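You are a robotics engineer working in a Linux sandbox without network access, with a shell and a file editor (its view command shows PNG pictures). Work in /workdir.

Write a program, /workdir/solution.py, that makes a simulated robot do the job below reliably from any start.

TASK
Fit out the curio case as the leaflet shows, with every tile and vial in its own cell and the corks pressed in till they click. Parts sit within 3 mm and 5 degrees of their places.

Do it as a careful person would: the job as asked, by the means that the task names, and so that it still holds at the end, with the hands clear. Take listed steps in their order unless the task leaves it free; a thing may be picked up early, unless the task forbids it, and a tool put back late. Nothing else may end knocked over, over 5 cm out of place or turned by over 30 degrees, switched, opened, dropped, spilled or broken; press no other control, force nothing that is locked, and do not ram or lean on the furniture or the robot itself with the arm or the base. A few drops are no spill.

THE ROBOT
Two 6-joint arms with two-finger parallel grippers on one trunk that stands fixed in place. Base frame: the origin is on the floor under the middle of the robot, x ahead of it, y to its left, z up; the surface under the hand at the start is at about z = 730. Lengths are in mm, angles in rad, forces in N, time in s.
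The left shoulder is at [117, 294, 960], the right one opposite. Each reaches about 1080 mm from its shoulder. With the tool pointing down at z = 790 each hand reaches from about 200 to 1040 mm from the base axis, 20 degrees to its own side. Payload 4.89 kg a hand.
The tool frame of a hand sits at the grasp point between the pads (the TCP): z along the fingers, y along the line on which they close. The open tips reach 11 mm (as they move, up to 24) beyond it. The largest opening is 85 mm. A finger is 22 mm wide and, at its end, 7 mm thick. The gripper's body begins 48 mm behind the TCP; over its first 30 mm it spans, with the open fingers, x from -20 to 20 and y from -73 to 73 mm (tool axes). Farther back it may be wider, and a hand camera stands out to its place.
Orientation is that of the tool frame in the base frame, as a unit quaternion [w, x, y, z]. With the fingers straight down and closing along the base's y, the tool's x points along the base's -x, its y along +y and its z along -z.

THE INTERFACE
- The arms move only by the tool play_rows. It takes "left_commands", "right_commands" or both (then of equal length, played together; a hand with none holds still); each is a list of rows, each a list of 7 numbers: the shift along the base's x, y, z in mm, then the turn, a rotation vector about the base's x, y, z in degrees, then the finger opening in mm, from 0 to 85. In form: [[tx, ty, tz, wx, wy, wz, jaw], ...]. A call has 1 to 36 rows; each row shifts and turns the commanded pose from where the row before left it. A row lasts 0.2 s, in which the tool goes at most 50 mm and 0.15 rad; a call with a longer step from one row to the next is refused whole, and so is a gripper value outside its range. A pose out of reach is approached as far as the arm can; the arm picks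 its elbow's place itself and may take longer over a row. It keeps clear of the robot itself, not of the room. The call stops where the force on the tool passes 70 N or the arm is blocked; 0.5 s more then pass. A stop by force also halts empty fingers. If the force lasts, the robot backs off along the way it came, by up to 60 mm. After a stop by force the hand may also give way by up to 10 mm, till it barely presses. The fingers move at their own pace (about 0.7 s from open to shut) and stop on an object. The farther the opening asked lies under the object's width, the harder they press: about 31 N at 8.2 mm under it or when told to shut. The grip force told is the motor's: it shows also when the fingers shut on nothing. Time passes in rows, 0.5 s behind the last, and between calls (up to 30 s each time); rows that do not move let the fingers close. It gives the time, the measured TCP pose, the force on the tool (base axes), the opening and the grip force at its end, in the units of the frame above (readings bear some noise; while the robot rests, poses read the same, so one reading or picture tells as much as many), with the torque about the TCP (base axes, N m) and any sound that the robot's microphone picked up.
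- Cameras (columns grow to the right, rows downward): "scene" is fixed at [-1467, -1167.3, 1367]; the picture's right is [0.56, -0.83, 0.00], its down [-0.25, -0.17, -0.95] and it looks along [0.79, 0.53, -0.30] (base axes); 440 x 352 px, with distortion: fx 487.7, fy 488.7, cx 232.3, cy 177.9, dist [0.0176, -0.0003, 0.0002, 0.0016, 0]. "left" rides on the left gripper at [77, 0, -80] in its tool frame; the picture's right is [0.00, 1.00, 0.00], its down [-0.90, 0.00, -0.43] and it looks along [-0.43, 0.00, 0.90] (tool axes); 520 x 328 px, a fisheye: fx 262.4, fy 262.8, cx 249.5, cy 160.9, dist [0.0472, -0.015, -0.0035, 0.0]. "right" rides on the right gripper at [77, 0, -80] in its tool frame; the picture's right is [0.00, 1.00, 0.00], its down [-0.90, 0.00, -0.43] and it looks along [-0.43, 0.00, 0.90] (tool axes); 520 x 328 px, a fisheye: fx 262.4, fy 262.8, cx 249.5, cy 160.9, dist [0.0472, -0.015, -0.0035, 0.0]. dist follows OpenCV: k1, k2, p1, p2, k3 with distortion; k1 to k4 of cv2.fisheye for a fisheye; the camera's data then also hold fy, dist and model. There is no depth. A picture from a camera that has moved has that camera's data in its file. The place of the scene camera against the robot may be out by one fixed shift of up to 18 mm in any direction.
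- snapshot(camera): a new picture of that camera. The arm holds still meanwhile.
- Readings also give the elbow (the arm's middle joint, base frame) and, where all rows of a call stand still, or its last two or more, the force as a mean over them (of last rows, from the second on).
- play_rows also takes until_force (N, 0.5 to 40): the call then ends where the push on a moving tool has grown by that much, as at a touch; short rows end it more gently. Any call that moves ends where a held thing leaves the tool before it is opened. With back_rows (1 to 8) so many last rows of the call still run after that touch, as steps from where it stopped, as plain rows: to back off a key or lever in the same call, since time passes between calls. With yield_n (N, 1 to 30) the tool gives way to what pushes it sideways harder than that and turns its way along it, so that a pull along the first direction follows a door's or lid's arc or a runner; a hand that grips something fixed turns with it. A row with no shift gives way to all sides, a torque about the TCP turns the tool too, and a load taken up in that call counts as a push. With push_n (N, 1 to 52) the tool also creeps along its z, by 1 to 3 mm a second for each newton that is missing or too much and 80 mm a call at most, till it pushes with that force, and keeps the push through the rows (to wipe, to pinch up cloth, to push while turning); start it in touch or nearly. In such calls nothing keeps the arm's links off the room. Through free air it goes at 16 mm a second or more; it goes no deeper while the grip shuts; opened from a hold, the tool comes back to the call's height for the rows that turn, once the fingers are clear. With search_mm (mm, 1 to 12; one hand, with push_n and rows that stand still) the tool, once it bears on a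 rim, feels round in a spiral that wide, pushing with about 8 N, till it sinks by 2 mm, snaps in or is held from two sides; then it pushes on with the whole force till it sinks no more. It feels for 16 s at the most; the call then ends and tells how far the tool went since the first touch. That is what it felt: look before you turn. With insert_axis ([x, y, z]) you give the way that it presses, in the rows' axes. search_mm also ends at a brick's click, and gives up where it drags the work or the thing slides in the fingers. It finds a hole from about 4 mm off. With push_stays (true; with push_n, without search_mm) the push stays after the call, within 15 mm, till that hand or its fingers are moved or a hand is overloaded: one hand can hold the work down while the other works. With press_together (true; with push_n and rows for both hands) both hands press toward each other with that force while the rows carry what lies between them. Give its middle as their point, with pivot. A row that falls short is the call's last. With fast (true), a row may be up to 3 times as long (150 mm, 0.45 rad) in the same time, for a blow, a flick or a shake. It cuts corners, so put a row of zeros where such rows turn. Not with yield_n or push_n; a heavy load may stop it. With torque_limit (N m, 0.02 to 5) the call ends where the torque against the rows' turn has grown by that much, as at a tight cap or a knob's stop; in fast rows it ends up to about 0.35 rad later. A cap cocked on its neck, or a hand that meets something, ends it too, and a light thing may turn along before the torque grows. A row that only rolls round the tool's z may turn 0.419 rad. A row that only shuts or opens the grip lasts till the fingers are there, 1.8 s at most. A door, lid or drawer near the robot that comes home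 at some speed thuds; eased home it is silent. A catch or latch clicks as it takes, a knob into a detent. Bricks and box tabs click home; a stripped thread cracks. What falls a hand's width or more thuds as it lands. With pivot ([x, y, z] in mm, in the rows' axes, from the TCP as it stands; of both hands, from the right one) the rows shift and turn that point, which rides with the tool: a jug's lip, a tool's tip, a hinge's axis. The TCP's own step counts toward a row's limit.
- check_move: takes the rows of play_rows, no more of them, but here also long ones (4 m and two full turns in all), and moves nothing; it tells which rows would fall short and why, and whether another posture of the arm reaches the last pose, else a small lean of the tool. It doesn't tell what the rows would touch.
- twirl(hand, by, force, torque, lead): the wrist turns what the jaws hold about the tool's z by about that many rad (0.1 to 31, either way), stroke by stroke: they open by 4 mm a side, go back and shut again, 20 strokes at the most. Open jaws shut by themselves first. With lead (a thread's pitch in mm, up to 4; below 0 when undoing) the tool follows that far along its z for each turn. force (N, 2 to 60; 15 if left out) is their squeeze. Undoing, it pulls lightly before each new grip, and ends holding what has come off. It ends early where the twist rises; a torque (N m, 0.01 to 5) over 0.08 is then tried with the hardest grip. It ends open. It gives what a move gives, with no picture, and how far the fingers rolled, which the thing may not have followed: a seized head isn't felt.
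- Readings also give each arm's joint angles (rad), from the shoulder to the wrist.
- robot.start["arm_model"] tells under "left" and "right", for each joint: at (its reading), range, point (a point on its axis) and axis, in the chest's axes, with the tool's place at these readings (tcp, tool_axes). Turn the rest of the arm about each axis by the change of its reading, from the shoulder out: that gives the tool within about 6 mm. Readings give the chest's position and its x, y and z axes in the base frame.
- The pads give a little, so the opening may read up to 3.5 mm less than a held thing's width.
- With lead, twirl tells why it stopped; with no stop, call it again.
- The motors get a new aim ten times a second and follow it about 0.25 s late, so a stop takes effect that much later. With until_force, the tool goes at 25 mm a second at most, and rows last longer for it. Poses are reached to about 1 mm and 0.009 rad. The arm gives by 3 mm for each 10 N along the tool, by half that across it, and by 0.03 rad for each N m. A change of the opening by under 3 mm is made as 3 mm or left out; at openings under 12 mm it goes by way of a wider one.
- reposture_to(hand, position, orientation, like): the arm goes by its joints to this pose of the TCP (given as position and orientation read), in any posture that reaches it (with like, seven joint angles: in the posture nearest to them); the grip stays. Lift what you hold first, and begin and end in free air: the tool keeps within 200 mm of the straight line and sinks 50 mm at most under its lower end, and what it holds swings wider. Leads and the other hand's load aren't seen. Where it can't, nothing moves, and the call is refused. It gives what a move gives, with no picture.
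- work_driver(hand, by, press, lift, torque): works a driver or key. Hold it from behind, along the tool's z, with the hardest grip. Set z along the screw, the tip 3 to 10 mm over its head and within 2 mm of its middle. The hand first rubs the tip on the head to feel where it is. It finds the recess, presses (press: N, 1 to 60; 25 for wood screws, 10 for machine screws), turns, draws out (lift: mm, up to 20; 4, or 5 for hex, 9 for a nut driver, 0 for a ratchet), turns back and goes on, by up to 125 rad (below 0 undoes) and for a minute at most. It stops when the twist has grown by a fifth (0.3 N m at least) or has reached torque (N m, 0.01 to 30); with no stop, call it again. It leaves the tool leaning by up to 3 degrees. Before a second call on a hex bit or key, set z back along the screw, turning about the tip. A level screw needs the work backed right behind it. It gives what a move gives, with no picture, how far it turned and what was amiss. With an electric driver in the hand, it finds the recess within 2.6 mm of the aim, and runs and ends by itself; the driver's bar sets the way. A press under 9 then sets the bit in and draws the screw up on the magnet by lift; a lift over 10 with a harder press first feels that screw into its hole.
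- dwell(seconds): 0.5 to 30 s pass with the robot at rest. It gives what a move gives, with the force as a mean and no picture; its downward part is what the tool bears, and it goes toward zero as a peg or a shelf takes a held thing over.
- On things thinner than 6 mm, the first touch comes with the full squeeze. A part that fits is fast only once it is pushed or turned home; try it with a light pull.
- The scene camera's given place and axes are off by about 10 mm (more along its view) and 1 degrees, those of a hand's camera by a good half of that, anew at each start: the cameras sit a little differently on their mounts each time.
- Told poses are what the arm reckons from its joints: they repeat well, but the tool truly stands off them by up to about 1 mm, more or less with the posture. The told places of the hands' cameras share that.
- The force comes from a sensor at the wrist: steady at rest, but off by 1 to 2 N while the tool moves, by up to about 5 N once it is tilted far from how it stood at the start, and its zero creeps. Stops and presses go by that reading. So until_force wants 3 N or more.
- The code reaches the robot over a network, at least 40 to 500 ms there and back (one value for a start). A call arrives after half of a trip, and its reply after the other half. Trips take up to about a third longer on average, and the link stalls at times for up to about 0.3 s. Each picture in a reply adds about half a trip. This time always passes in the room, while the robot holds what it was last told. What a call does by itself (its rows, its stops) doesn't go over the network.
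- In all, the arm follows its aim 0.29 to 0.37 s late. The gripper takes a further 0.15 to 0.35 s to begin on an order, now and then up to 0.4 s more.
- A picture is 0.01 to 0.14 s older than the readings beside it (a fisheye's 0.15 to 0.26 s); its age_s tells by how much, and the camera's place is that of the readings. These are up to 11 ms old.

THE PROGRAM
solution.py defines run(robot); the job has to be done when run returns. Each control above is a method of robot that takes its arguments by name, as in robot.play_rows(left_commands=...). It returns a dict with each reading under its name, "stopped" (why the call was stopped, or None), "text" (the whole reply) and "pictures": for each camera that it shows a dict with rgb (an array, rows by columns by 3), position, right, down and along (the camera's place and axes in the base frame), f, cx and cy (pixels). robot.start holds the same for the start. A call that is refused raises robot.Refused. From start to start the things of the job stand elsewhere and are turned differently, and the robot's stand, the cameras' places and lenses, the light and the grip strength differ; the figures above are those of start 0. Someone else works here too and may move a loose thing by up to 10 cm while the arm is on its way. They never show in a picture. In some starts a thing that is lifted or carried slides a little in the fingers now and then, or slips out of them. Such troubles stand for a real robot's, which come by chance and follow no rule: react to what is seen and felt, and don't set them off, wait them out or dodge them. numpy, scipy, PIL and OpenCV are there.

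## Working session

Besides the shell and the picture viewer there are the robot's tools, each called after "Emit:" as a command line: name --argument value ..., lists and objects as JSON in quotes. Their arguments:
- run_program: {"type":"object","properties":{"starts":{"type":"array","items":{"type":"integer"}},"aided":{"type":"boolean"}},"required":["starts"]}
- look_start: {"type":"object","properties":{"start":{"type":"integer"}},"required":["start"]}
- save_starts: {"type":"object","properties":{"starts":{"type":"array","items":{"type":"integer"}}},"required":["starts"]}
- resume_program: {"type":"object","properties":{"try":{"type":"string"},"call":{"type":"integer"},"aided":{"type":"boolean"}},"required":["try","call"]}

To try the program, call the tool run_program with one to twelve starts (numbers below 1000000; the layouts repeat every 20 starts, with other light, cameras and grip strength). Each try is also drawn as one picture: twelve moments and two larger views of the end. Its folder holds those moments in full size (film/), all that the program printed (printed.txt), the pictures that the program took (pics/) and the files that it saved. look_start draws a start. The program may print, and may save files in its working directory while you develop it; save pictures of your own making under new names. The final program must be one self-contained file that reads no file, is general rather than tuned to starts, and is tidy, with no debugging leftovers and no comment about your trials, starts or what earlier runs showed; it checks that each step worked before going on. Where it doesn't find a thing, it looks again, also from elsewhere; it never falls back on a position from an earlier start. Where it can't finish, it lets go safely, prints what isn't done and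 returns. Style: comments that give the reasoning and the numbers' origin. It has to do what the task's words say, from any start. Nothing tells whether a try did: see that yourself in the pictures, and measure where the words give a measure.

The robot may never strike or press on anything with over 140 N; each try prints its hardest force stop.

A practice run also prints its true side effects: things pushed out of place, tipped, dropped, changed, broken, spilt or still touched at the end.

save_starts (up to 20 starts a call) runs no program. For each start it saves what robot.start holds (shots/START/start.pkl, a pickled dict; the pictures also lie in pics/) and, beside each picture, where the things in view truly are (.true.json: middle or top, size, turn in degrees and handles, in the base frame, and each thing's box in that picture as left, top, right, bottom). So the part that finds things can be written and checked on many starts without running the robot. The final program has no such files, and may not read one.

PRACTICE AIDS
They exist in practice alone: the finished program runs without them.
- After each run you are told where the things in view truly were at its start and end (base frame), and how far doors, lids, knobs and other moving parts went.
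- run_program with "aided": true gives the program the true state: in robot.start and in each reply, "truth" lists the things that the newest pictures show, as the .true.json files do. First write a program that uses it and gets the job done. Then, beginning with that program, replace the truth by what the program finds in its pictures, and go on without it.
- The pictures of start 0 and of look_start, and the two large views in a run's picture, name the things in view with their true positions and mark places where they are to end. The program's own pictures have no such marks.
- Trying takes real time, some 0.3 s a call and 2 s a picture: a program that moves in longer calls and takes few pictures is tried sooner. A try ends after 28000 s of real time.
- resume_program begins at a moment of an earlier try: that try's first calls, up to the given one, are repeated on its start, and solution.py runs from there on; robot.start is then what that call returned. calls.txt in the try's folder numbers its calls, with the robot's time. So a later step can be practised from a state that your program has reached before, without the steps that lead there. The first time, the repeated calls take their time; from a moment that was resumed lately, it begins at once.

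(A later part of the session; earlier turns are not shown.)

```bash
cd /workdir; cat src/d_case.py src/e_parts.py src/f_leaflet.py
```

```text
# ----------------------------------------------------------------------------------------------
# The case, which also serves to calibrate the hand camera
# ----------------------------------------------------------------------------------------------
def find_rings(view, frame, half, step):
    """Sockets on a plane: a coloured ring round a darker hole, on white. Gives (score, place)s."""
    top = TopView(view, frame, half, half, step)
    white = top.ring_mean(top.rgb, RING_R + 1.5, SOCKET_HALF)
    ring = top.ring_mean(top.rgb, HOLE_R + 1, RING_R - 1)
    hole = top.ring_mean(top.rgb, 0, HOLE_R - 1.5)
    # The same colour all the way round tells a ring from a patchwork of other things.
    spread = top.ring_mean((tint(top.rgb) ** 2).sum(-1), HOLE_R + 1, RING_R - 1) \
        - (top.ring_mean(tint(top.rgb), HOLE_R + 1, RING_R - 1) ** 2).sum(-1)
    colourful = np.minimum(distance(tint(ring), tint(white)), distance(tint(ring), tint(hole)))
    darker = 1 - brightness(hole) / np.maximum(white.min(-1), 10)
    score = np.clip(colourful - np.sqrt(np.abs(spread)), 0, 0.6) * np.clip(darker, 0, 1)
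    score *= top.ring_mean(top.clear, 0, RING_R) > 0.97
    return [(score[at], top.points[at]) for at in top.peaks(score, 0.04, 30, 3)]


def case_outline(sockets):
    rim = np.vstack([rectangle(*CASE_OUT, spacing=4), rectangle(*CASE_IN, spacing=4)])
    # Leave out the rim's inner edge where the slots break it, halfway between the cells.
    x, y = rim[:, 0, 0], rim[:, 0, 1]
    lengthwise = np.abs(rim[:, 1, 0]) > 0.5
    parts = [rim[np.abs(wrap(np.where(lengthwise, x, y + PITCH / 2), PITCH)) > 5]]
    for cell in sockets:
        centre = (*cell, SOCKET_Z)
        parts += [circle(RING_R, centre), circle(HOLE_R, centre),
                  rectangle(SOCKET_HALF, SOCKET_HALF, centre, spacing=4)]
    return np.vstack(parts)


def match_case(view, rings):
    """The case's pose and the sockets' cells that best explain three rings and the rim."""
    seen = rings[:, :2] @ (1, 1j)
    best = (0.0, None, None)
    for sockets in permutations(CELLS, 3):
        # Cells 6 to 11 would give the same case turned by 180 degrees.
        if sockets[0] not in CELLS[:6]:
            continue
        # As complex numbers, a turn and a scale are one factor. The scale tells how far along
        # their rays the rings really lie.
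        cells = np.array(sockets) @ (1, 1j)
        factor, offset = np.polyfit(cells, seen, 1)
        if abs(abs(factor) - 1) > 0.2 or np.abs(factor * cells + offset - seen).max() > 6:
            continue
        middle = view.eye + (np.array([offset.real, offset.imag, rings[0, 2]]) - view.eye) / abs(factor)
        frame = flat_pose(*(middle - SOCKET_Z * UP), np.angle(factor, deg=True))
        frame, share = fit_outline([view], frame, lambda *_: [(case_outline(sockets), None)],
                                   (8, 8, 20, 1, 1, 5), (5, 3, 2))
        best = max(best, (share, frame, sockets), key=lambda found: found[0])
    return best


def calibrate(views, case, sockets, height_known):
    """Solve for the camera's error on its mount and the case's pose, from views all round it."""
    def unpack(values):
        return nudge(values[:6]), case @ flat_pose(*values[6:8], 0 if height_known else values[8], values[9])

    def solve(misses, values, scale):
        # The task puts the mount within about 6 mm and 0.6 degrees; that is a weak prior.
        return least_squares(lambda v: np.r_[misses(v), 0.2 * v[:6] / (6, 6, 6, 0.6, 0.6, 0.6)],
                             values, loss="cauchy", f_scale=scale).x

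    # First from the rings' middles, which are found even when the camera is 15 mm out.
    centres = np.array([(*cell, SOCKET_Z) for cell in sockets])
    sightings = [(view, centre, view.project(found[0][1]))
                 for view in views for centre in centres
                 for found in [find_rings(view, case @ pose(centre), 42, 0.7)]
                 if found and distance(found[0][1], carry(case, centre)) < 22]
    if len(sightings) < 2 * len(views):
        raise Trouble("the case is not where it seemed to be")

    def ring_misses(values):
        mount_error, frame = unpack(values)
        return np.concatenate([view.project(carry(frame, centre), view.told @ mount_error) - pixel
                               for view, centre, pixel in sightings])

    values = solve(ring_misses, np.zeros(10), 1.5)
    outline = case_outline(sockets)
    for reach in (2.5, 1.5):
        for view in views:
            view.correct(unpack(values)[0])
        sets = [Edges(view, place(unpack(values)[1], outline), reach, least=8) for view in views]

        def edge_misses(values):
            mount_error, frame = unpack(values)
            placed = place(frame, outline)
            return np.concatenate([edges.misses(placed, edges.view.told @ mount_error) for edges in sets])

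        values = solve(edge_misses, values, 0.3)
    if np.median(np.abs(edge_misses(values))) > 0.4:
        raise Trouble("the pictures of the case do not agree")
    for view in views:
        view.correct(unpack(values)[0])
    return unpack(values)


def spot_rings(view):
    """The likeliest sockets in a picture from afar, at whatever height they fit best."""
    best = []
    for z in TABLE_Z + 30 + np.array([0, -30, 30, -70, 70]):
        below = view.eye + view.camera[:3, 2] * (z - view.eye[2]) / min(view.camera[2, 2], -0.5)
        rings = find_rings(view, flat_pose(*below[:2], z, 0), 480, 2.0)
        best = max(best, rings, key=lambda found: sum(score for score, _ in found))
    return best


def outward(hand, point):
    """The bearing from the arm's foot to a point."""
    return bearing(point - hand.joint_points[0])


def look_from_afar(hand, point, height):
    """Look at a point from as steeply above as the arm can, keeping the hand at that height."""
    for lean in (-15, 0, 15, 30):
        target = hand.looking_at(point, 380, outward(hand, point), lean)
        target[2, 3] = max(target[2, 3], height)
        if hand.reaches(target):
            hand.travel(target, target[2, 3])
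            return hand.look()
    return None


def find_case(hands):
    """Gives the hand that is to do the job, the case's rough pose and the sockets' cells."""
    hints = sorted((ring for hand in hands for ring in spot_rings(hand.first_view)),
                   key=lambda ring: -ring[0])
    places = [point for _, point in hints[:3]]
    # If the first pictures give no lead, the whole half circle before the robot is scanned.
    places += [750 * heading(yaw) + (TABLE_Z + 30) * UP for yaw in (0, -30, 30, -60, 60, -90, 90)]
    height = min(hand.at[2] for hand in hands)
    for point in places:
        for _ in range(3):
            hand, other = sorted(hands, key=lambda h: distance(h.joint_points[0], point))
            park(other)
            view = look_from_afar(hand, point, height)
            rings = np.array([centre for _, centre in spot_rings(view)] if view else [])
            if len(rings) == 3:
                share, case, sockets = match_case(view, rings)
                if share > 0.5:
                    hand, other = sorted(hands, key=lambda h: distance(h.joint_points[0], case[:3, 3]))
                    park(other)
                    return hand, flat_pose(*case[:3, 3], bearing(case[:3, 0])), sockets
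            if not len(rings):
                break
            point = rings[0]
    raise Trouble("the case was not found")


def park(hand):
    """High up before its own shoulder, the idle hand is out of the other's way."""
    spot = hand.joint_points[0] + (380, 0, 0)
    spot[2] = max(hand.at[2], TABLE_Z + 350)
    if distance(hand.at, spot) > 60:
        hand.travel(pose(spot, tool_axes(0)), spot[2])


def facing(hand, case):
    """The bearing across the case that leads away from the arm."""
    away = outward(hand, case[:3, 3])
    return away + wrap(bearing(case[:3, 1]) - away, 180)


def measure_case(hand, case, sockets):
    """Calibrate on near and far views, from both ends and one side, upright and leaning."""
    views = []
    for yaw, lean, range_ in ((90, -25, 250), (90, 0, 165), (0, 15, 230), (0, -25, 240),
                              (0, -8, 165), (-90, 0, 165), (-90, -25, 250)):
        for yaw in facing(hand, case) + yaw * np.array([1.0, 0.7, 0.4]):
            target = hand.looking_at(case[:3, 3], range_, yaw, lean)
            if hand.reaches(target):
                hand.travel(target, case[2, 3] + 100)
                views.append(hand.look())
                break
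    if len(views) < 4:
        raise Trouble("the case is too far away to be seen from all sides")
    hand.mount_error, case = calibrate(views, case, sockets, False)
    # From above, a higher case and a lower camera look much alike. A touch on the rim tells which.
    yaw = facing(hand, case)
    rim = pose(case[:3, 3] - (CASE_OUT[1] - 4) * heading(yaw) + tip_length(0) * UP, tool_axes(yaw))
    hand.jaw = 0.0
    hand.travel(moved(rim, 15 * UP), case[2, 3] + 100)
    if hand.touch(moved(rim, -8 * UP), 4) and abs(hand.at[2] - rim[2, 3]) < 5:
        hand.mount_error, case = calibrate(views, moved(case, (hand.at[2] - rim[2, 3]) * UP), sockets, True)
    return case, views


# ----------------------------------------------------------------------------------------------
# The parts. A part's frame lies in the middle of its foot, z up.
# ----------------------------------------------------------------------------------------------
TILE_FACE = rectangle(18, 18)[:, 0]              # where a tile shows its own colour ...
KNOB_FACE = circle(5, count=16)[:, 0]            # ... and where that of its knob


class Part:
    """A loose thing: how to know it, how to hold it, and its seat in the case's frame."""

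    swing = 0                          # how far a first estimate of it may be turned; 0 if round
    period = 90                        # the turn after which it is the same again
    leans = (0, 20, 30, 45, 60)        # how far the fingers may lean when they hold it

    def __init__(self, name, seat):
        self.name, self.seat = name, seat
        self.frame = None                     # where it was last seen
        self.home = None                      # where it last stood upright on the mat
        self.paint = None                     # its colour there, the mat's brightness being 100

    def grips(self):
        """The tool's poses, in the part's frame, that hold it, each with what it gives away.
        The tool's axis meets the part's at grip_z, and the fingertips pass there by overhang."""
        tip = tip_length(np.mean(self.widths))
        return [(pose(self.grip_z * UP, tool_axes(yaw, -lean)) @ pose((share * self.overhang - tip) * UP),
                 lean + 100 * (1 - share))
                for lean in self.leans for yaw in range(0, 360, self.period) for share in (1, 0.5)]

    def fit(self, view, frame):
        """The part's frame, if it stands upright near that one, and the share of its outline seen."""
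        frame = slide_outline(view, frame, self.outlines, 8, self.swing)
        return fit_outline([view], frame, self.outlines, (6, 6, 0, 0, 0, self.swing), (2.5, 1.5))

    def sightings(self, view, ground, free):
        """The frames of all such parts in a picture, the clearest first."""
        half = view.eye[2] - ground          # out to 45 degrees from straight down
        top = TopView(view, flat_pose(*view.eye[:2], ground + self.middle, 0), half, half, half / 220)
        found = [self.fit(view, flat_pose(*point[:2], ground, yaw))
                 for point, yaw in self.spot(top, top.clear & free(top.points))]
        return [frame for frame, share in sorted(found, key=lambda f: -f[1]) if share > self.least_share]


class Divider(Part):
    swing, period, middle, least_share = 2, 180, DIVIDER_H / 2, 0.6
    opening, widths, grip_z, overhang, depth = 16.0, (1.5, 6.0), 15.0, 6.0, DIVIDER_H
    leans = (0,)

    def __init__(self, name, seat, half):
        super().__init__(name, seat)
        self.half = half
        self.blocks = [(half, DIVIDER_T / 2, DIVIDER_H)]
        self.prisms = [(rectangle(half, DIVIDER_T / 2, spacing=14, corner=0), 0, DIVIDER_H, "own", "own")]

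    def outlines(self, view, frame):
        # Brown wood has less blue in it than anything it is seen against.
        far, _, sides = box_outline(local(frame, view.eye), self.half, DIVIDER_T / 2, DIVIDER_H)
        return [(np.vstack([far, sides]), lambda rgb: -rgb[..., 2])]

    def spot(self, top, free):
        """Dark brown streaks of the right length; from aside the ends look up to 16 mm longer."""
        wood = (distance(tint(top.rgb), WOOD_TINT) < 0.3) & (top.against_ground()[0] < 0.85) & free
        count, labels = cv2.connectedComponents(np.uint8(top.ring_mean(wood, 0, 4) > 0.15))
        # A long one that runs out of sight must not pass for a short one.
        cut_off = top.ring_mean(top.clear, 0, 5) < 0.99
        for label in set(range(1, count)) - set(labels[cut_off]):
            points = top.points[wood & (labels == label)]
            if len(points) > 100:
                axis = np.linalg.eigh(np.cov(points.T))[1][:, -1]
                along = (points - points.mean(0)) @ axis
                if -8 < np.ptp(along) - 2 * self.half < 16:
                    yield points.mean(0) + axis * (along.max() + along.min()) / 2, bearing(axis)


class Tile(Part):
    swing, middle, least_share = 10, TILE_H / 2, 0.5
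    opening, widths, grip_z, overhang, depth = 44.0, (12.0, 33.0), TILE_H + 17, 9.0, -FLOOR_Z
    blocks = [(TILE_HALF, TILE_HALF, TILE_H), (14, 14, TILE_H + 32)]
    prisms = [(rectangle(TILE_HALF, TILE_HALF, spacing=8), 0, TILE_H, "black", "own")]
    looks = None

    def outlines(self, view, frame):
        # The sides are black, darker than both the top and the ground.
        eye, face = local(frame, view.eye), self.face_colour(view, frame)
        if face is None:
            return []
        return [(outline[~self.behind_knob(eye, outline[:, 0])], inside) for outline, inside in
                zip(box_outline(eye, TILE_HALF, TILE_HALF, TILE_H),
                    (lambda rgb: -100 * distance(shade_free(rgb), shade_free(face)),
                     brightness, lambda rgb: -brightness(rgb)))]

    def face_colour(self, view, frame):
        face = TILE_FACE + TILE_H * UP
        colours = view.colours(carry(frame, face[~self.behind_knob(local(frame, view.eye), face)]))
        return np.median(colours, axis=0) if len(colours) >= 8 else None

    @staticmethod
    def behind_knob(eye, points):
        """Which points the knob may hide; the knobs are up to 30 mm wide and 32 high."""
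        hidden = np.zeros(len(points), bool)
        for z in TILE_H + np.arange(4, 33, 4):
            crossing = points + (eye - points) * ((z - points[:, 2]) / (eye[2] - points[:, 2]))[:, None]
            hidden |= np.hypot(crossing[:, 0], crossing[:, 1]) < 15
        return hidden

    def looks_in(self, view, frame):
        """The colours of face and knob, the ground beside the tile counting as 100; or None."""
        face = TILE_FACE + TILE_H * UP
        face = face[~self.behind_knob(local(frame, view.eye), face)]
        colours = [view.colours(carry(frame, points))
                   for points in (face, KNOB_FACE + (TILE_H + 18) * UP, circle(40)[:, 0])]
        if min(map(len, colours)) < 8:
            return None
        face, knob, ground = (np.median(found, axis=0) for found in colours)
        return np.array([face, knob]) * 100 / brightness(ground)

    def spot(self, top, free):
        """Patches of a tile's size that are unlike the ground, with ground round them."""
        _, unlike = top.against_ground()
        score = top.ring_mean(unlike, 12, TILE_HALF) - top.ring_mean(unlike, 36, 42)
        score *= (top.ring_mean(top.clear, 0, 32) > 0.98) & free
        # A square's edges repeat every 90 degrees, so four times their bearing adds up.
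        slope = cv2.Sobel(unlike, -1, 1, 0) + 1j * cv2.Sobel(unlike, -1, 0, 1)
        fourfold = np.abs(slope) * np.exp(4j * np.angle(slope))
        for at in top.peaks(score, 0.35, 40, 14):
            near = np.abs(np.hypot(top.x - top.x[at], top.y - top.y[at]) - 26) < 8
            yield top.points[at], np.angle(fourfold[near].sum(), deg=True) / 4


class Vial(Part):
    middle, least_share = (LABEL_FOOT + PIGMENT_H) / 2, 0.4
    opening, widths, grip_z, overhang, depth = 40.0, (20.0, 26.0), 33.0, 9.0, SOCKET_Z - FLOOR_Z
    blocks = [(VIAL_R, VIAL_R, VIAL_H)]
    prisms = [(circle(PIGMENT_R, count=16), 3, PIGMENT_H, "own", "own")]

    def __init__(self, name, seat, colour):
        super().__init__(name, seat)
        self.colour = colour

    def outlines(self, view, frame):
        # The glass hardly shows; the pigment's top and the label of the same colour do.
        hue = self.colour / np.linalg.norm(self.colour)
        return [(cylinder_outline(local(frame, view.eye), VIAL_R, LABEL_FOOT, PIGMENT_H, PIGMENT_R),
                 lambda rgb: rgb @ hue)]

    def spot(self, top, free):
        return round_patches(top, alike(tint(top.rgb), self.colour) & free, VIAL_R)


class Cork(Part):
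    middle, least_share = CORK_H - CORK_HEAD / 2, 0.7
    opening, widths, grip_z, overhang, depth = 32.0, (13.5, 19.5), middle, 3.5, CORK_H - CORK_HEAD
    blocks = [(CORK_R, CORK_R, CORK_H)]
    prisms = [(circle(CORK_R, count=16), depth, CORK_H, "own", "own"), (circle(5.5, count=12), 0, depth, "own", None)]

    def outlines(self, view, frame):
        return [(cylinder_outline(local(frame, view.eye), CORK_R, CORK_H - CORK_HEAD, CORK_H),
                 lambda rgb: rgb[..., 0] - rgb[..., 2])]

    def spot(self, top, free):
        return round_patches(top, alike(tint(top.rgb), CORK_TINT) & free, CORK_R)


def alike(tints, colour):
    """Which tints have a colour's hue and, though blur or glass may pale them, enough of it."""
    strength = tints @ colour / (colour @ colour)
    astray = distance(tints, strength[..., None] * colour) / np.linalg.norm(colour)
    return (strength > 0.4) & (astray < 0.3 * strength)


def round_patches(top, mask, radius):
    score = top.ring_mean(mask, 0, radius - 1) - 2 * top.ring_mean(mask, radius + 5, radius + 10)
    score *= top.ring_mean(top.clear, 0, radius + 3) > 0.97
    return [(top.points[at], 0.0) for at in top.peaks(score, 0.55, 2 * radius, 8)]


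# ----------------------------------------------------------------------------------------------
# The leaflet, whose picture "from above" tells which tile goes where
# ----------------------------------------------------------------------------------------------
class Plan:
    """A four-cornered picture on the leaflet, read as if it showed the case from above."""

    def __init__(self, view, corners, contour):
        # With the lens's bend taken out the sides are straight; sharp corners are where they meet.
        corners, contour = view.rays(corners), view.rays(contour)
        sides = np.cross(corners, np.roll(corners, -1, 0))
        nearest = np.abs(contour @ (sides / np.linalg.norm(sides, axis=1)[:, None]).T).argmin(1)
        sides = np.array([np.linalg.svd(contour[nearest == i][2:-2], full_matrices=False)[2][-1]
                          for i in range(4)])
        rays = np.cross(np.roll(sides, 1, 0), sides)
        rays /= np.linalg.norm(rays, axis=1, keepdims=True) * np.sign(rays[:, 2:])
        # Turn the list so that it begins with the bottom edge, from left to right.
        height = rays @ view.camera[2, :3]
        rays = np.roll(rays, -np.argmin(height + np.roll(height, -1)), 0)
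        x, y = CASE_OUT
        self.view = view
        self.warp = cv2.getPerspectiveTransform(np.float32([(-x, -y), (x, -y), (x, y), (-x, y)]),
                                                np.float32(rays[:, :2] / rays[:, 2:]))
        # The bottom edge is level and of known length, which fixes its place in the room.
        ends = rays[:2] @ view.camera[:3, :3].T
        ends /= np.abs(ends[:, 2:])
        ends = view.eye + ends * 2 * x * PLAN_SCALE / distance(*ends)
        self.frame = flat_pose(*ends.mean(0), bearing(ends[1] - ends[0]))
        # Seen from straight above, a cell looks the same upside down; seen aslant, it does not.
        grid = box_corners(np.arange(-18, 19, 2), np.arange(-18, 19, 2), (0,))
        cells = np.array([self.colours(cell, grid) for cell in CELLS])
        self.symmetry = 1 - np.abs(cells - cells[:, ::-1]).sum() \
            / np.abs(cells - cells.mean(1, keepdims=True)).sum()

    def colours(self, cell, points):
        rays = np.c_[points[:, :2] + cell, np.ones(len(points))] @ self.warp.T
        return self.view.sample(self.view.project(rays, np.eye(4))[None])[0][0]

    def looks(self, cell):
        return np.array([np.median(self.colours(cell, points), axis=0) for points in (TILE_FACE, KNOB_FACE)])

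    def socket_match(self, cells, colours):
        """From -1 to 1: how well the hues of rings in these cells agree with the sockets'."""
        ring = circle((RING_R + HOLE_R) / 2)[:, 0]
        corners = box_corners((-18, 18), (-18, 18), (0,))
        hues = np.array([tint(self.colours(cell, ring).mean(0)) - tint(self.colours(cell, corners).mean(0))
                         for cell in cells])
        return np.min((hues * colours).sum(1) / np.linalg.norm(colours, axis=1)
                      / np.maximum(np.linalg.norm(hues, axis=1), 0.08))


def spot_plan(view):
    """The picture on white paper that is most like a plan of the case, or None."""
    paper = cv2.morphologyEx(cv2.blur(view.rgb.min(-1), (3, 3)), cv2.MORPH_CLOSE, np.ones((151, 151)))
    plans = []
    for level in (0.55, 0.7):
        ink = cv2.morphologyEx(np.uint8(brightness(view.rgb) < level * paper), cv2.MORPH_CLOSE, np.ones((3, 3)))
        for contour in cv2.findContours(ink, cv2.RETR_LIST, cv2.CHAIN_APPROX_NONE)[0]:
            hull = cv2.convexHull(contour, clockwise=True)
            corners = cv2.approxPolyDP(hull, 0.04 * cv2.arcLength(hull, True), True)[:, 0]
            if len(corners) == 4 and cv2.contourArea(contour) > max(900, 0.85 * cv2.contourArea(hull)) \
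                    and view.clear[contour[:, 0, 1], contour[:, 0, 0]].all():
                plans.append(Plan(view, corners, contour[:, 0]))
    return max((plan for plan in plans if plan.symmetry > 0.15), key=lambda plan: plan.symmetry, default=None)


def traits(looks):
    """Numbers to compare a set of tiles by, from the colours of their faces and knobs. Each tile
    counts only against the rest of its set, since print is paler than paint and lit otherwise."""
    both = shade_free(np.array(looks))
    both = ((both - both.mean(0)) * [[1.0], [0.6]]).reshape(len(looks), -1)
    return both / np.sqrt((both ** 2).sum(1).mean())
```

```bash
cd /workdir; cat src/f_lost.py src/g_seat.py src/h_job.py
```

```text
# ----------------------------------------------------------------------------------------------
# A part that has fallen may lie anyhow. Its pose is the one in which its shape best covers its
# colour, and no more than that, in pictures from several sides.
# ----------------------------------------------------------------------------------------------
class Shape:
    """Points on a part's surface, and points just outside it, all with their outward normals."""

    OWN, BLACK, OUTSIDE = range(3)

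    def __init__(self, part):
        rows = []
        for ring, low, high, side_paint, top_paint in part.prisms:
            points, out = ring[:, 0], np.cross(ring[:, 1], UP)
            width = distance(points, np.roll(points, 1, 0)).mean()
            cap_area = width * (points * out).sum(1).mean() / 2

            def add(places, normals, paint, area):
                rows.append(np.c_[places, normals + 0 * places, np.tile((paint, area), (len(places), 1))])

            side = self.OWN if side_paint == "own" else self.BLACK
            for z in low + (high - low) * np.array([0.2, 0.8]):
                add(points + z * UP, out, side, width * (high - low) / 2)
                add(points + z * UP + 2.5 * out, out, self.OUTSIDE, width)
            for z, up, paint in [(low, -UP, side)] + [(high, UP, self.OWN)] * bool(top_paint):
                add(points - min(3, part.blocks[0][1]) * out + z * UP, up, paint, cap_area)
                for cos, sin in ((0.92, 0.38), (0.38, 0.92)):
                    add(points + z * UP + 2.5 * (cos * out + sin * up), cos * out + sin * up, self.OUTSIDE, width)
        rows = np.vstack(rows).astype(np.float32)
        self.outside = rows[:, 6] == self.OUTSIDE
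        self.middle = np.average(rows[~self.outside, :3], 0, rows[~self.outside, 7]).astype(np.float32)
        self.points, self.normals = rows[:, :3] - self.middle, rows[:, 3:6]
        self.paint, self.area = rows[:, 6].astype(int), rows[:, 7]

    def scores(self, layers, middles, rotations):
        """From -1 to 1: how well each pose explains the pictures."""
        points = self.points @ np.float32(rotations).transpose(0, 2, 1) + np.float32(middles)[:, None]
        total = np.zeros(len(middles))
        for layer in layers:
            toward = layer.eye - middles
            toward = np.einsum("ni,nij->nj", toward / np.linalg.norm(toward, axis=1)[:, None], rotations)
            facing_ = np.float32(toward) @ self.normals.T
            # Surface counts by the area that it shows, the outside only along the silhouette.
            weight = self.area * np.where(self.outside, np.maximum(1 - np.abs(facing_) / 0.45, 0), np.maximum(facing_, 0))
            weighted = weight * layer.read(points, self.paint)
            for some in (self.outside, ~self.outside):
                total += weighted @ some / (weight @ some + 1e-6)
        return total / len(layers)


class Layers:
    """A picture as maps, on the ground's plane, of what speaks for each kind of a shape's points."""

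    def __init__(self, view, spot, half, paint, mat_tint):
        top = TopView(view, pose(spot), half, half, 0.7)
        rgb = top.rgb * 100 / mat_level(view, mat_tint)
        # Faces turned from the light are down to a third as bright as the top, but hardly brighter.
        ratio = (brightness(rgb) + 4) / (brightness(paint) + 4)
        own = np.exp(-(distance(tint(rgb), tint(paint)) / (0.08 + 0.3 * np.linalg.norm(tint(paint)))) ** 2) \
            * np.interp(ratio, (0.25, 0.5, 1.4, 1.9), (0, 1, 1, 0))
        black = np.interp(brightness(rgb), (25, 50), (1, 0))
        self.maps = np.float32(np.where(top.clear, [own, black, -own], np.reshape((0.3, 0.3, -0.2), (3, 1, 1))))
        self.eye, self.corner, self.step = np.float32(view.eye), np.float32(top.points[0, 0]), top.step

    def read(self, points, which):
        sight = points - self.eye
        flat = (self.eye - self.corner)[:2] + sight[..., :2] * ((self.corner[2] - self.eye[2]) / sight[..., 2:])
        index = np.clip(flat / self.step + 0.5, 0, self.maps.shape[1] - 1).astype(np.int32)
        return self.maps[which, index[..., 1], index[..., 0]]


def mat_level(view, mat_tint):
    """How bright the mat is in a picture; the exposure changes from one to the next."""
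    rgb = view.rgb[::4, ::4][view.clear[::4, ::4] > 0]
    return np.median(brightness(rgb[np.argsort(distance(tint(rgb), mat_tint))[:len(rgb) // 8]]))


def locate(part, views, spot, radius, mat_tint, allowed):
    """The best pose for a part within a radius of a spot on the ground, and its score.
    allowed(points) tells where its middle may be."""
    shape, random = Shape(part), np.random.default_rng(0)
    layers = [Layers(view, spot, radius + part.blocks[0][0] + 70, part.paint, mat_tint) for view in views]
    # Seeds are thickest where all pictures show the part's colour.
    middles = spot + random.uniform((-radius, -radius, 0), (radius, radius, 65), (400000, 3))
    odds = np.prod([layer.read(middles, Shape.OWN) + 0.05 for layer in layers], axis=0, dtype=float) * allowed(middles)
    middles = random.choice(middles, 12000, p=odds / odds.sum()) + random.normal(0, part.blocks[0][1] / 2, (12000, 3))
    # Half of them stand nearly upright, as things mostly land.
    angles = random.uniform(0, 360, (12000, 3))
    angles[:, 1] = np.where(random.random(12000) < 0.5, random.normal(0, 6, 12000), angles[:, 1] / 2)
    rotations = Rotation.from_euler("ZYZ", angles, degrees=True).as_matrix()

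    def rate(middles, rotations):
        lowest = middles[:, 2] + (rotations[:, 2] @ shape.points[~shape.outside].T).min(1)
        scores = np.concatenate([shape.scores(layers, middles[i:i + 500], rotations[i:i + 500])
                                 for i in range(0, len(middles), 500)])
        return scores - 0.1 * np.maximum(spot[2] - lowest, 0) - ~allowed(middles)

    # The best seeds each climb by random steps, which shrink as the field is thinned out.
    scores = rate(middles, rotations)
    arms = np.sqrt((shape.points ** 2).mean(0).sum() - (shape.points ** 2).mean(0))
    for step, kept in zip(np.geomspace(5, 0.3, 30), np.geomspace(300, 5, 30).astype(int)):
        best = np.argsort(-scores)[:kept]
        tries = max(8, 1200 // kept)
        steps = random.normal(0, step, (kept, tries, 6)) * (random.random((kept, tries, 6)) < 0.6)
        steps[:, 0] = 0
        steps = steps.reshape(-1, 6)
        middles = middles[best].repeat(tries, 0) + steps[:, :3]
        rotations = rotations[best].repeat(tries, 0) @ Rotation.from_rotvec(steps[:, 3:] / arms).as_matrix()
        scores = rate(middles, rotations)
        best = scores.reshape(kept, tries).argmax(1) + np.arange(kept) * tries
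        middles, rotations, scores = middles[best], rotations[best], scores[best]
    best = scores.argmax()
    return pose(middles[best], rotations[best]) @ pose(-shape.middle), scores[best]


# ----------------------------------------------------------------------------------------------
# Getting a held part into its seat. The arm's aim moves in steps of about 1 mm, more than most of
# the fits leave, so the last millimetre is found by touch.
# ----------------------------------------------------------------------------------------------
class Load:
    """A part in the hand, over its seat."""

    def __init__(self, hand, part, held, seat):
        self.hand, self.part, self.held = hand, part, held
        self.mouth = seat @ pose(part.depth * UP)      # the part's frame as it begins to go in

    def tool_for(self, x=0.0, y=0.0, z=0.0, pitch=0.0):
        return self.mouth @ pose((x, y, z), turn(0, pitch, 0)) @ np.linalg.inv(self.held)

    def offset(self):
        """Where the part's foot now is, from the mouth."""
        return local(self.mouth, (self.hand.tool @ self.held)[:3, 3])


def sweep(count, width, phase=0.0):
    """To and fro, eight rows to the round: slow enough for the arm to follow."""
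    return width * np.sin(np.arange(1, count + 1) * np.pi / 4 + phase)


def seat_divider(load):
    """One end at a time: with both at once, the first to catch would tip the divider in the grip."""
    hand, half = load.hand, load.part.half

    def tilted(along, across, front, back):
        return load.tool_for(along, across, (front + back) / 2, np.degrees(np.arcsin((back - front) / (2 * half))))

    # Pressed on the rim beside its slots, it comes level in the fingers and tells the rim's height.
    hand.go(load.tool_for(0, 7, 8))
    if not hand.touch(load.tool_for(0, 7, -10), 10):
        raise Trouble("it did not meet the rim")
    load.held = load.held @ pose(-load.offset()[2] * UP)
    # The slots are 3 mm deep, so drawn back by 1 mm the front end has room both ways.
    hand.go(moved(hand.aim, 6 * UP), tilted(-1, 0, 2, 14))
    hand.trace([tilted(-1, y, z, z + 12) for y, z in zip(sweep(20, 1.8), np.linspace(0, -4, 20))], until_force=25)
    # With the front end against the back of its slot, the other end is over its own.
    along = load.offset()[0] if hand.touch(tilted(4, 0, -4, 8), 4) else 0.5
    hand.trace([tilted(along, 0, -4, z) for z in (5, 2)]
               + [tilted(along, y, -4, z) for y, z in zip(sweep(24, 1.8), np.linspace(0.5, -4, 24))], until_force=25)
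    # Small circles on the way down let the notches of crossing dividers find each other.
    along -= 0.5
    circles = zip(sweep(24, 1.0, np.pi / 2), sweep(24, 1.0), np.linspace(-9, -13.5, 24))
    hand.trace([load.tool_for(along, 0, -8)] + [load.tool_for(along + x, y, z) for x, y, z in circles]
               + [load.tool_for(along, 0, -13.5)], until_force=25)
    if load.offset()[2] > -11.5:
        raise Trouble("it did not go into its slots")


def seat_tile(load):
    """A cell leaves 1 mm all round. Where the tile meets a wall's top, lift it and try beside."""
    hand = load.hand
    for x, y in 1.2 * np.array([(0, 0), (1, 1), (-1, -1), (1, -1), (-1, 1), (1.5, 0), (-1.5, 0), (0, 1.5), (0, -1.5)]):
        hand.go(load.tool_for(x, y, 4))
        hand.touch(load.tool_for(x, y, FLOOR_Z - 3), 4)
        if FLOOR_Z + 1.5 < load.offset()[2] < -6:
            hand.touch(load.tool_for(x, y, FLOOR_Z - 3), 8)
        if load.offset()[2] < FLOOR_Z + 2.5:
            return
    raise Trouble("it did not go into its cell")


def seat_vial(load):
    hand, floor = load.hand, -load.part.depth
    hand.go(load.tool_for(0, 0, 4))
    hand.touch(load.tool_for(0, 0, floor - 3), 4)
    if load.offset()[2] > floor + 2:
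        hand.play([np.zeros(6)] * 3, push_n=10, search_mm=3, insert_axis=[0, 0, -1])
    if load.offset()[2] > floor + 2:
        raise Trouble("it did not go into its socket")


def seat_cork(load):
    hand = load.hand
    hand.go(load.tool_for(0, 0, 4))
    hand.touch(load.tool_for(0, 0, -load.part.depth - 3), 4)
    if load.offset()[2] > -4:
        hand.play([np.zeros(6)] * 3, push_n=10, search_mm=3, insert_axis=[0, 0, -1])
    if load.offset()[2] > -4:
        raise Trouble("it did not go into the vial")


# ----------------------------------------------------------------------------------------------
# The job
# ----------------------------------------------------------------------------------------------
class Job:
    def __init__(self, robot):
        self.hands = [Hand(robot, side) for side in ("left", "right")]
        self.hand = self.plan = self.load = None
        self.to_do = None

    # -- getting to know the bench ---------------------------------------------------------------
    def prepare(self):
        """Find the case, read the leaflet and list the parts in the order of its steps."""
        self.hand, case, sockets = find_case(self.hands)
        self.case, views = measure_case(self.hand, case, sockets)
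        self.ground = self.case[2, 3] + MAT_Z
        # With the TCP this high, the fingertips are 40 mm above the tallest thing, a corked vial.
        self.clear_z = self.case[2, 3] + 105
        self.facing = facing(self.hand, self.case)
        rings = [carry(self.case, circle((RING_R + HOLE_R) / 2, (*cell, SOCKET_Z))[:, 0]) for cell in sockets]
        colours = np.array([tint(np.median(np.vstack([view.colours(ring) for view in views]), axis=0))
                            for ring in rings])
        self.read_leaflet(sockets, colours)
        vials = list(zip(self.sockets, colours))
        self.to_do = (
            [Divider("a long divider", flat_pose(0, y, FLOOR_Z, 0), LONG_HALF) for y in (PITCH / 2, -PITCH / 2)]
            + [Divider("a short divider", flat_pose(x, 0, FLOOR_Z, 90), SHORT_HALF) for x in (PITCH, 0, -PITCH)]
            + [Tile(f"the tile for {cell_name(cell)}", pose((*cell, FLOOR_Z))) for cell in CELLS if cell not in self.sockets]
            + [Vial(f"the vial for {cell_name(cell)}", pose((*cell, FLOOR_Z)), colour) for cell, colour in vials]
            + [Cork(f"the cork for {cell_name(cell)}", pose((*cell, FLOOR_Z + VIAL_H - (CORK_H - CORK_HEAD))))
               for cell in self.sockets])

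    def look_at(self, point, range_, yaw, leans):
        """A picture with the fingers wide open, from the first lean that is in reach; or None."""
        for lean in leans:
            target = self.hand.looking_at(point, range_, yaw, lean)
            if target[2, 3] > self.clear_z - 20 and self.before_leaflet(target[:3, 3], 30) and self.hand.reaches(target):
                self.hand.jaw = 85.0
                self.hand.travel(target, self.clear_z)
                return self.hand.look()
        return None

    def read_leaflet(self, sockets, colours):
        """Find the plan, and turn the case's frame so that its sockets lie as the plan has them."""
        for swing in (0, 35, -35, 70, -70, 105, -105):
            yaw = self.facing + swing
            view = self.look_at(self.case[:3, 3] + 250 * heading(yaw), 380, yaw, (20, 30))
            self.plan = view and spot_plan(view)
            if not self.plan:
                continue
            view = self.look_at(self.plan.frame[:3, 3] + 50 * UP, 250, bearing(self.plan.frame[:3, 1]), (25, 35))
            self.plan = (view and spot_plan(view)) or self.plan
            for sign in (1, -1):
                self.sockets = [(sign * x, sign * y) for x, y in sockets]
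                if self.plan.socket_match(self.sockets, colours) > 0.5:
                    self.case = self.case @ flat_pose(0, 0, 0, 90 - 90 * sign)
                    return
        raise Trouble("the leaflet was not found")

    def before_leaflet(self, points, margin):
        """Whether points are clear of the leaflet, an A3 sheet that leans back by 30 degrees."""
        if self.plan is None:
            return True
        x, y, z = np.moveaxis(local(self.plan.frame, points), -1, 0)
        return (y < np.maximum(z, 0) * np.tan(np.radians(30)) - margin) | (np.abs(x) > 330 + margin)

    def free(self, points):
        """Where loose parts may stand: not in the case, and not printed on the leaflet."""
        outside = (np.abs(local(self.case, points)[..., :2]) > np.add(CASE_OUT, 12)).any(-1)
        return outside & self.before_leaflet(points, 30)

    def survey(self, hints):
        """Pictures of the bench all round the case, first of the places nearest to the hints."""
        bench = flat_pose(*self.case[:2, 3], self.ground, self.facing)
        points = [point + 40 * heading(self.facing) for point in hints]
        points += list(carry(bench, [(x, y, 0) for x, y in (
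            (50, -260), (30, 260), (-90, 0), (-70, -260), (-70, 260), (0, -400), (0, 400), (130, 0), (-240, 0))]))
        while points:
            if hints:
                points.sort(key=lambda point: distance(point, np.mean(hints, axis=0)))
            view = self.look_at(points.pop(0), 320, self.facing, (-15, 0, 15, 30))
            if view:
                yield view

    def find(self, part):
        """Look for a part, and note on the way where those like it stand."""
        if isinstance(part, Tile) and part.looks is None:
            return self.sort_tiles()
        for view in self.survey([] if part.frame is None else [part.frame[:3, 3]]):
            frames = part.sightings(view, self.ground, self.free)
            frames = [frame for frame in frames if self.is_it(part, view, frame)]
            if frames:
                for twin, frame in zip((p for p in self.to_do if p.name == part.name), frames):
                    twin.frame = frame
                return
        raise Trouble("it was not found")

    def sort_tiles(self):
        """Find all the tiles, and give each the cell in which the plan shows its colours."""
        tiles = [part for part in self.to_do if isinstance(part, Tile)]
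        printed = traits([self.plan.looks(tile.seat[:2, 3]) for tile in tiles])
        found, places = [], []
        for view in self.survey(places):
            for frame in tiles[0].sightings(view, self.ground, self.free):
                looks = tiles[0].looks_in(view, frame)
                if looks is not None and all(distance(frame[:3, 3], other) > 30 for other in places):
                    found.append((frame, looks))
                    places.append(frame[:3, 3])
            if len(found) >= len(tiles):
                unlike = distance(printed[:, None], traits([looks for _, looks in found]))
                rows, columns = linear_sum_assignment(unlike)
                if unlike[rows, columns].max() < 0.55:
                    for tile, column in zip(tiles, columns):
                        tile.frame, tile.looks = found[column]
                    self.tiles = tiles
                    return
        raise Trouble("not all the tiles were found")

    def is_it(self, part, view, frame):
        """Tiles share their shape: one is known by being more like itself than like the others."""
        if not isinstance(part, Tile):
            return True
        looks = part.looks_in(view, frame)
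        if looks is None:
            return False
        both = traits([looks] + [tile.looks for tile in self.tiles])
        unlike = distance(both[1:], both[0])
        return self.tiles[unlike.argmin()] is part and unlike.min() < 0.6

    # -- handling --------------------------------------------------------------------------------
    def choose_grip(self, part):
        """The most upright grip that reaches both part and seat, and the turn to give the seat."""
        seat, choices = self.case @ part.seat, []
        for grip, lean in part.grips():
            for spin in range(0, 360, part.period):
                ends = [part.frame @ grip, seat @ flat_pose(0, 0, 0, spin) @ grip]
                # The part is turned as little as may be, and the camera is best behind the hand.
                twist = abs(wrap(bearing(seat[:3, 0]) + spin - bearing(part.frame[:3, 0])))
                askew = sum(abs(wrap(bearing(-end[:3, 0]) - outward(self.hand, end[:3, 3]) + 180 * (lean > 0))) for end in ends)
                choices.append((20 * lean + 3 * twist + askew, grip, spin, ends))
        for _, grip, spin, ends in sorted(choices, key=lambda choice: choice[0]):
            if self.hand.reaches(*ends, *(moved(end, 75 * UP) for end in ends)):
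                return grip, spin
        raise Trouble("it is out of reach")

    def sight(self, part):
        """From where the hand is, make sure of the part and its place; gives whether it is there."""
        view = self.hand.look()
        frame, share = part.fit(view, part.frame)
        if share < 0.8 * part.least_share or not self.is_it(part, view, frame):
            return False
        part.frame = frame
        return True

    def pick(self, part):
        hand = self.hand
        if part.frame is None:
            self.find(part)
        for _ in range(4):
            if not part.swing:
                part.frame = flat_pose(*part.frame[:3, 3], self.facing)
            grip, self.spin = self.choose_grip(part)
            hand.jaw = part.opening
            hand.travel(part.frame @ grip @ pose(-75 * UP), self.clear_z)
            if self.sight(part):
                break
            self.find(part)
        else:
            raise Trouble("it could not be made out from close by")
        hand.go(part.frame @ grip @ pose(-38 * UP))
        note("low", desc(part.fit(hand.look(), part.frame)[0]))
        if hand.touch(part.frame @ grip, 5):
            raise Trouble("the fingers met something")
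        hand.set_jaw(0)
        if not self.holds(part):
            raise Trouble("the fingers did not shut on it")
        # The jaws bring the part into their middle, and a flat one into line with them.
        self.held = np.linalg.inv(hand.tool) @ part.frame
        self.held[1, 3] = 0.0
        if isinstance(part, Divider):
            self.held[:3, :3] = grip[:3, :3].T
        hand.look()

    def holds(self, part):
        return self.hand.jaw == 0 and part.widths[0] < self.hand.gap < part.widths[1]

    def carry_to(self, frame):
        """Carry the held part to that frame, its foot 10 mm above the tallest thing there is."""
        target = frame @ np.linalg.inv(self.held)
        self.hand.travel(target, self.case[2, 3] + 53 + target[2, 3] - frame[2, 3])

    def insert(self, part):
        hand = self.hand
        seat = part.seat @ flat_pose(0, 0, 0, self.spin)
        self.carry_to(self.case @ seat @ pose((part.depth + 12) * UP))
        for _ in range(3):
            # Measured anew from here, the case is free of this posture's share of the arm's error.
            case, share = fit_outline([hand.look()], self.case, lambda *_: [(case_outline(self.sockets), None)],
                                      (1, 1, 0, 0, 0, 0.3), (2, 1.2))
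            note("case", desc(case), round(share, 2))
            load = Load(hand, part, self.held, case @ seat)
            try:
                return {Divider: seat_divider, Tile: seat_tile, Vial: seat_vial, Cork: seat_cork}[type(part)](load)
            except Trouble as trouble:
                if not isinstance(part, Divider) or not self.holds(part):
                    raise
                print(f"{part.name}: {trouble}")
                hand.go(moved(hand.aim, (12 - load.offset()[2]) * UP), speed=4)
        raise Trouble("it would not go in")

    def release(self):
        self.hand.set_jaw(self.hand.gap + 8)
        self.hand.go(self.hand.aim @ pose(-25 * UP))

    def press(self, part):
        hand = self.hand
        hand.set_jaw(0)
        top = carry(self.case @ part.seat, (DIVIDER_H if isinstance(part, Divider) else CORK_H) * UP)
        target = pose(top + tip_length(0) * UP, hand.aim[:3, :3])
        hand.go(moved(target, 12 * UP))
        hand.touch(moved(target, -12 * UP), 8 if isinstance(part, Divider) else 4)
        note("press", round(hand.at[2] - target[2, 3], 1))
        if isinstance(part, Cork):
            hand.play([np.zeros(6)] * 10, push_n=30)

    def let_go(self, part):
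        """After trouble: set the part down where it came from, if it is still held."""
        hand = self.hand
        hand.play([np.zeros(6)] * 2)
        hand.look()
        if self.holds(part):
            hand.go(moved(hand.aim, 25 * UP), speed=4)
            self.carry_to(moved(part.frame, 20 * UP))
            hand.touch(moved(hand.aim, -35 * UP), 4)
            self.release()
        hand.rise(self.clear_z)

    def put_in(self, part):
        for _ in range(4):
            try:
                self.pick(part)
                self.insert(part)
                self.release()
                if isinstance(part, (Divider, Cork)):
                    self.press(part)
                self.hand.rise(self.clear_z)
                self.hand.look()
                return
            except Trouble as trouble:
                print(f"{part.name}: {trouble}")
                self.let_go(part)
        raise Trouble("gave up")

    def work(self):
        self.prepare()
        while self.to_do:
            self.put_in(self.to_do[0])
            self.to_do.pop(0)


def cell_name(cell):
    row, column = divmod(CELLS.index(cell), 4)
    return f"row {row + 1}, column {4 - column}"


def run(robot):
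    Job(robot).work()
```

```bash
cd /workdir; cat dev/lib.py dev/show.py dev/t10.py dev/t7.py dev/tr.sh dev/ev.sh dev/x4.py; ls runs
```

```text
import glob, pickle, sys, time
exec(''.join(open(f).read() for f in sorted(glob.glob('/workdir/src/[a-z]_*.py'))))
from show import show
np.set_printoptions(suppress=True,precision=2,linewidth=200)
U=np.array([1,1,0])/2**.5; V=np.array([1,-1,0])/2**.5
def W(u,v,z): return u*U+v*V+z*UP
def uvz(p): p=np.asarray(p); return np.stack([p@U,p@V,p[...,2]],-1)
def mkview(p,m=np.eye(4)): return View(p,pose(p['tcp'],p['R']),p['gap'],m)
def desc(F): return f"{uvz(F[:3,3])} yaw {bearing(F[:3,0]):.2f} tilt {np.degrees(np.arccos(np.clip(F[2,2],-1,1))):.2f}"
def overlay(view,outlines,scale=2):
    im=cv2.resize(np.clip(view.rgb,0,255).astype(np.uint8),None,fx=scale,fy=scale,interpolation=cv2.INTER_CUBIC)
    for o in outlines:
        for p in view.project(o[:,0]):
            x,y=np.round((p+.5)*scale-.5).astype(int)
            if 0<=x<im.shape[1] and 0<=y<im.shape[0]: cv2.circle(im,(x,y),1,(255,0,255),-1) if scale>2 else im.__setitem__((y,x),(255,0,255))
    return im
DATA={1:'009_start1',2:'009_start2',3:'010_start3',8:'010_start8',9:'010_start9',4:'011_start4',6:'011_start6',7:'011_start7'}
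def load(name):
    d=pickle.load(open(f'/workdir/runs/{DATA.get(name,name)}/log.pkl','rb'))
    m=d['pics'][-1]['m']
    d['views']=[mkview(p,m) for p in d['pics']]
    d['by']={}
    for p,v in zip(d['pics'],d['views']): d['by'].setdefault(p['tag'],[]).append(v)
    return d
import pickle, sys, numpy as np, cv2
from PIL import Image
def show(imgs,out,cols=2,scale=1.5,rot=True,labels=None):
    t=[]
    for i,im in enumerate(imgs):
        im=np.asarray(im)
        if im.dtype!=np.uint8: im=np.clip(im,0,255).astype(np.uint8)
        if im.ndim==2: im=np.dstack([im]*3)
        if rot: im=im[::-1,::-1]
        im=cv2.resize(np.ascontiguousarray(im),None,fx=scale,fy=scale,interpolation=cv2.INTER_CUBIC)
        cv2.putText(im,str(labels[i] if labels else i),(5,22),0,.7,(255,0,255),2)
        t.append(im)
    H=max(x.shape[0] for x in t); Wd=max(x.shape[1] for x in t)
    t=[np.pad(x,((0,H-x.shape[0]),(0,Wd-x.shape[1]),(0,0))) for x in t]
    while len(t)%cols: t.append(np.zeros_like(t[0]))
    Image.fromarray(np.vstack([np.hstack(t[i:i+cols]) for i in range(0,len(t),cols)])).save(out)
if __name__=='__main__':
    pics=pickle.load(open(f'/workdir/runs/{sys.argv[1]}/log.pkl','rb'))['pics']
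    idx=[int(x) for x in sys.argv[2].split(',')]
    show([pics[i]['rgb'] for i in idx],'/workdir/pics/v.png',cols=int(sys.argv[3]),scale=float(sys.argv[4]),labels=idx)
from lib import *
def own_paint(part,view,frame,mt):
    sh=Shape(part); pts=(sh.points+sh.middle)[(sh.paint==0)&(sh.normals[:,2]>.9)]
    return np.median(view.colours(carry(frame,pts)),0)*100/mat_level(view,mt)
def mat_tint(d,vs): return tint(np.median(np.vstack([v.colours(carry(d['case'],rectangle(125,100,(0,0,MAT_Z))[:,0])) for v in vs]),0))
if __name__=='__main__':
  for s in (1,6,7):
    d=load(s); vs=d['by']['calib']; g=d['case'][2,3]+MAT_Z; mt=mat_tint(d,vs); vs4=[vs[i] for i in (0,2,3,6)]
    print(s,mt,[round(float(mat_level(v,mt))) for v in vs])
    for part,(u,v),tag in ((Tile('',None),(465,790),'wideL'),(Tile('',None),(465,875),'wideL'),(Tile('',None),(465,704),'wideL'),(Cork('',None),(340.6,678),'cork'),(Vial('',None,None),(110.7,690),'vial')):
        F=flat_pose(*W(u,v,g),45); part.paint=own_paint(part,d['by'][tag][0],F,mt); t=time.time()
        f,sc=locate(part,vs4,W(u+15,v+10,g),45,mt,lambda p:np.ones(len(p),bool))
        print(type(part).__name__,part.paint.round(),uvz(f[:3,3]-F[:3,3]),desc(f)[-22:],f'{sc:.2f} {time.time()-t:.1f}s')
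from lib import *
# overlay of the part's fit in given looks:  run:idx,idx ...
ims=[];lab=[]
for a in sys.argv[1:]:
    r,idx=a.split(':'); d=load(r)
    for i in map(int,idx.split(',')):
        p=d['pics'][i]; v=d['views'][i]; outs=[]
        if p['tag']=='pick' and p['kind']=='Tile':
            t=Tile('',None); f,s=t.fit(v,p['frame']); outs=[place(f,o) for o,_ in t.outlines(v,f) if len(o)]; print(r,i,desc(p['frame']),'->',desc(f),s)
        ims.append(overlay(v,outs,1)); lab.append(f'{r[-2:]}:{i}')
show(ims,'/workdir/pics/v.png',cols=3,scale=1.2,labels=lab)
#!/bin/bash
# tr.sh run from-pattern [max lines]
sed -e 's/stopped in row [0-9]* (right hand): the force on the tool changed.*/HIT/' -e 's/  */ /g' -e '/^Traceback/,$d' /workdir/runs/$1/trace.txt | awk -v p="$2" 'index($0,p){f=1} f' | head -${3:-60} | cut -c1-170
#!/bin/bash
# ev.sh run pattern before after
sed -e 's/  */ /g' -e '/^!! Traceback/,$d' /workdir/runs/$1/trace.txt | grep -m${5:-1} -B${3:-6} -A${4:-4} -- "$2" | cut -c1-150
_prep=Job.prepare
def prepare(self):
    _prep(self); self.to_do=[p for p in self.to_do if isinstance(p,(Vial,Cork))]
Job.prepare=prepare
002_start1
004_start0
005_start0
006_start5
007_start5
008_start5
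009_start1
009_start2
010_start3
010_start4
010_start6
010_start7
010_start8
010_start9
011_start4
011_start6
011_start7
012_start1
013_start1
014_start1
015_start1
016_start1
017_start1
018_start1
018_start2
018_start3
018_start4
019_start1
019_start2
019_start5
019_start6
```

View /workdir/start0/pics/000_scene.png

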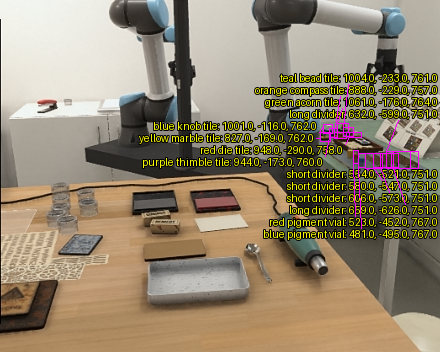

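```bash
cd /workdir/dev; grep -n "look" ../runs/019_start1/trace.txt | head -40 | tr '\n' ';' ; python3 show.py 019_start1 0,2,3,5,8,9,10,11,12 3 1.1
```

```text
1:   look 0 look_from_afar;2:   look 1 measure_case;3:   look 2 measure_case;4:   look 3 measure_case;5:   look 4 measure_case;6:   look 5 measure_case;7:   look 6 measure_case;8:   look 7 measure_case;9:   look 8 read_leaflet;10:   look 9 read_leaflet;12:   look 10 survey;13:   look 11 sight;15:   look 12 pick;20:   look 13 pick;21:   look 14 insert;34:   look 15 put_in;36:   look 16 sight;38:   look 17 pick;43:   look 18 pick;44:   look 19 insert;54:   look 20 insert;67:   look 21 put_in;69:   look 22 survey;70:   look 23 sight;72:   look 24 pick;77:   look 25 pick;78:   look 26 insert;91:   look 27 put_in;93:   look 28 sight;95:   look 29 pick;100:   look 30 pick;101:   look 31 insert;114:   look 32 put_in;116:   look 33 sight;118:   look 34 pick;123:   look 35 pick;124:   look 36 insert;137:   look 37 put_in;139:   look 38 survey;140:   look 39 survey;
```

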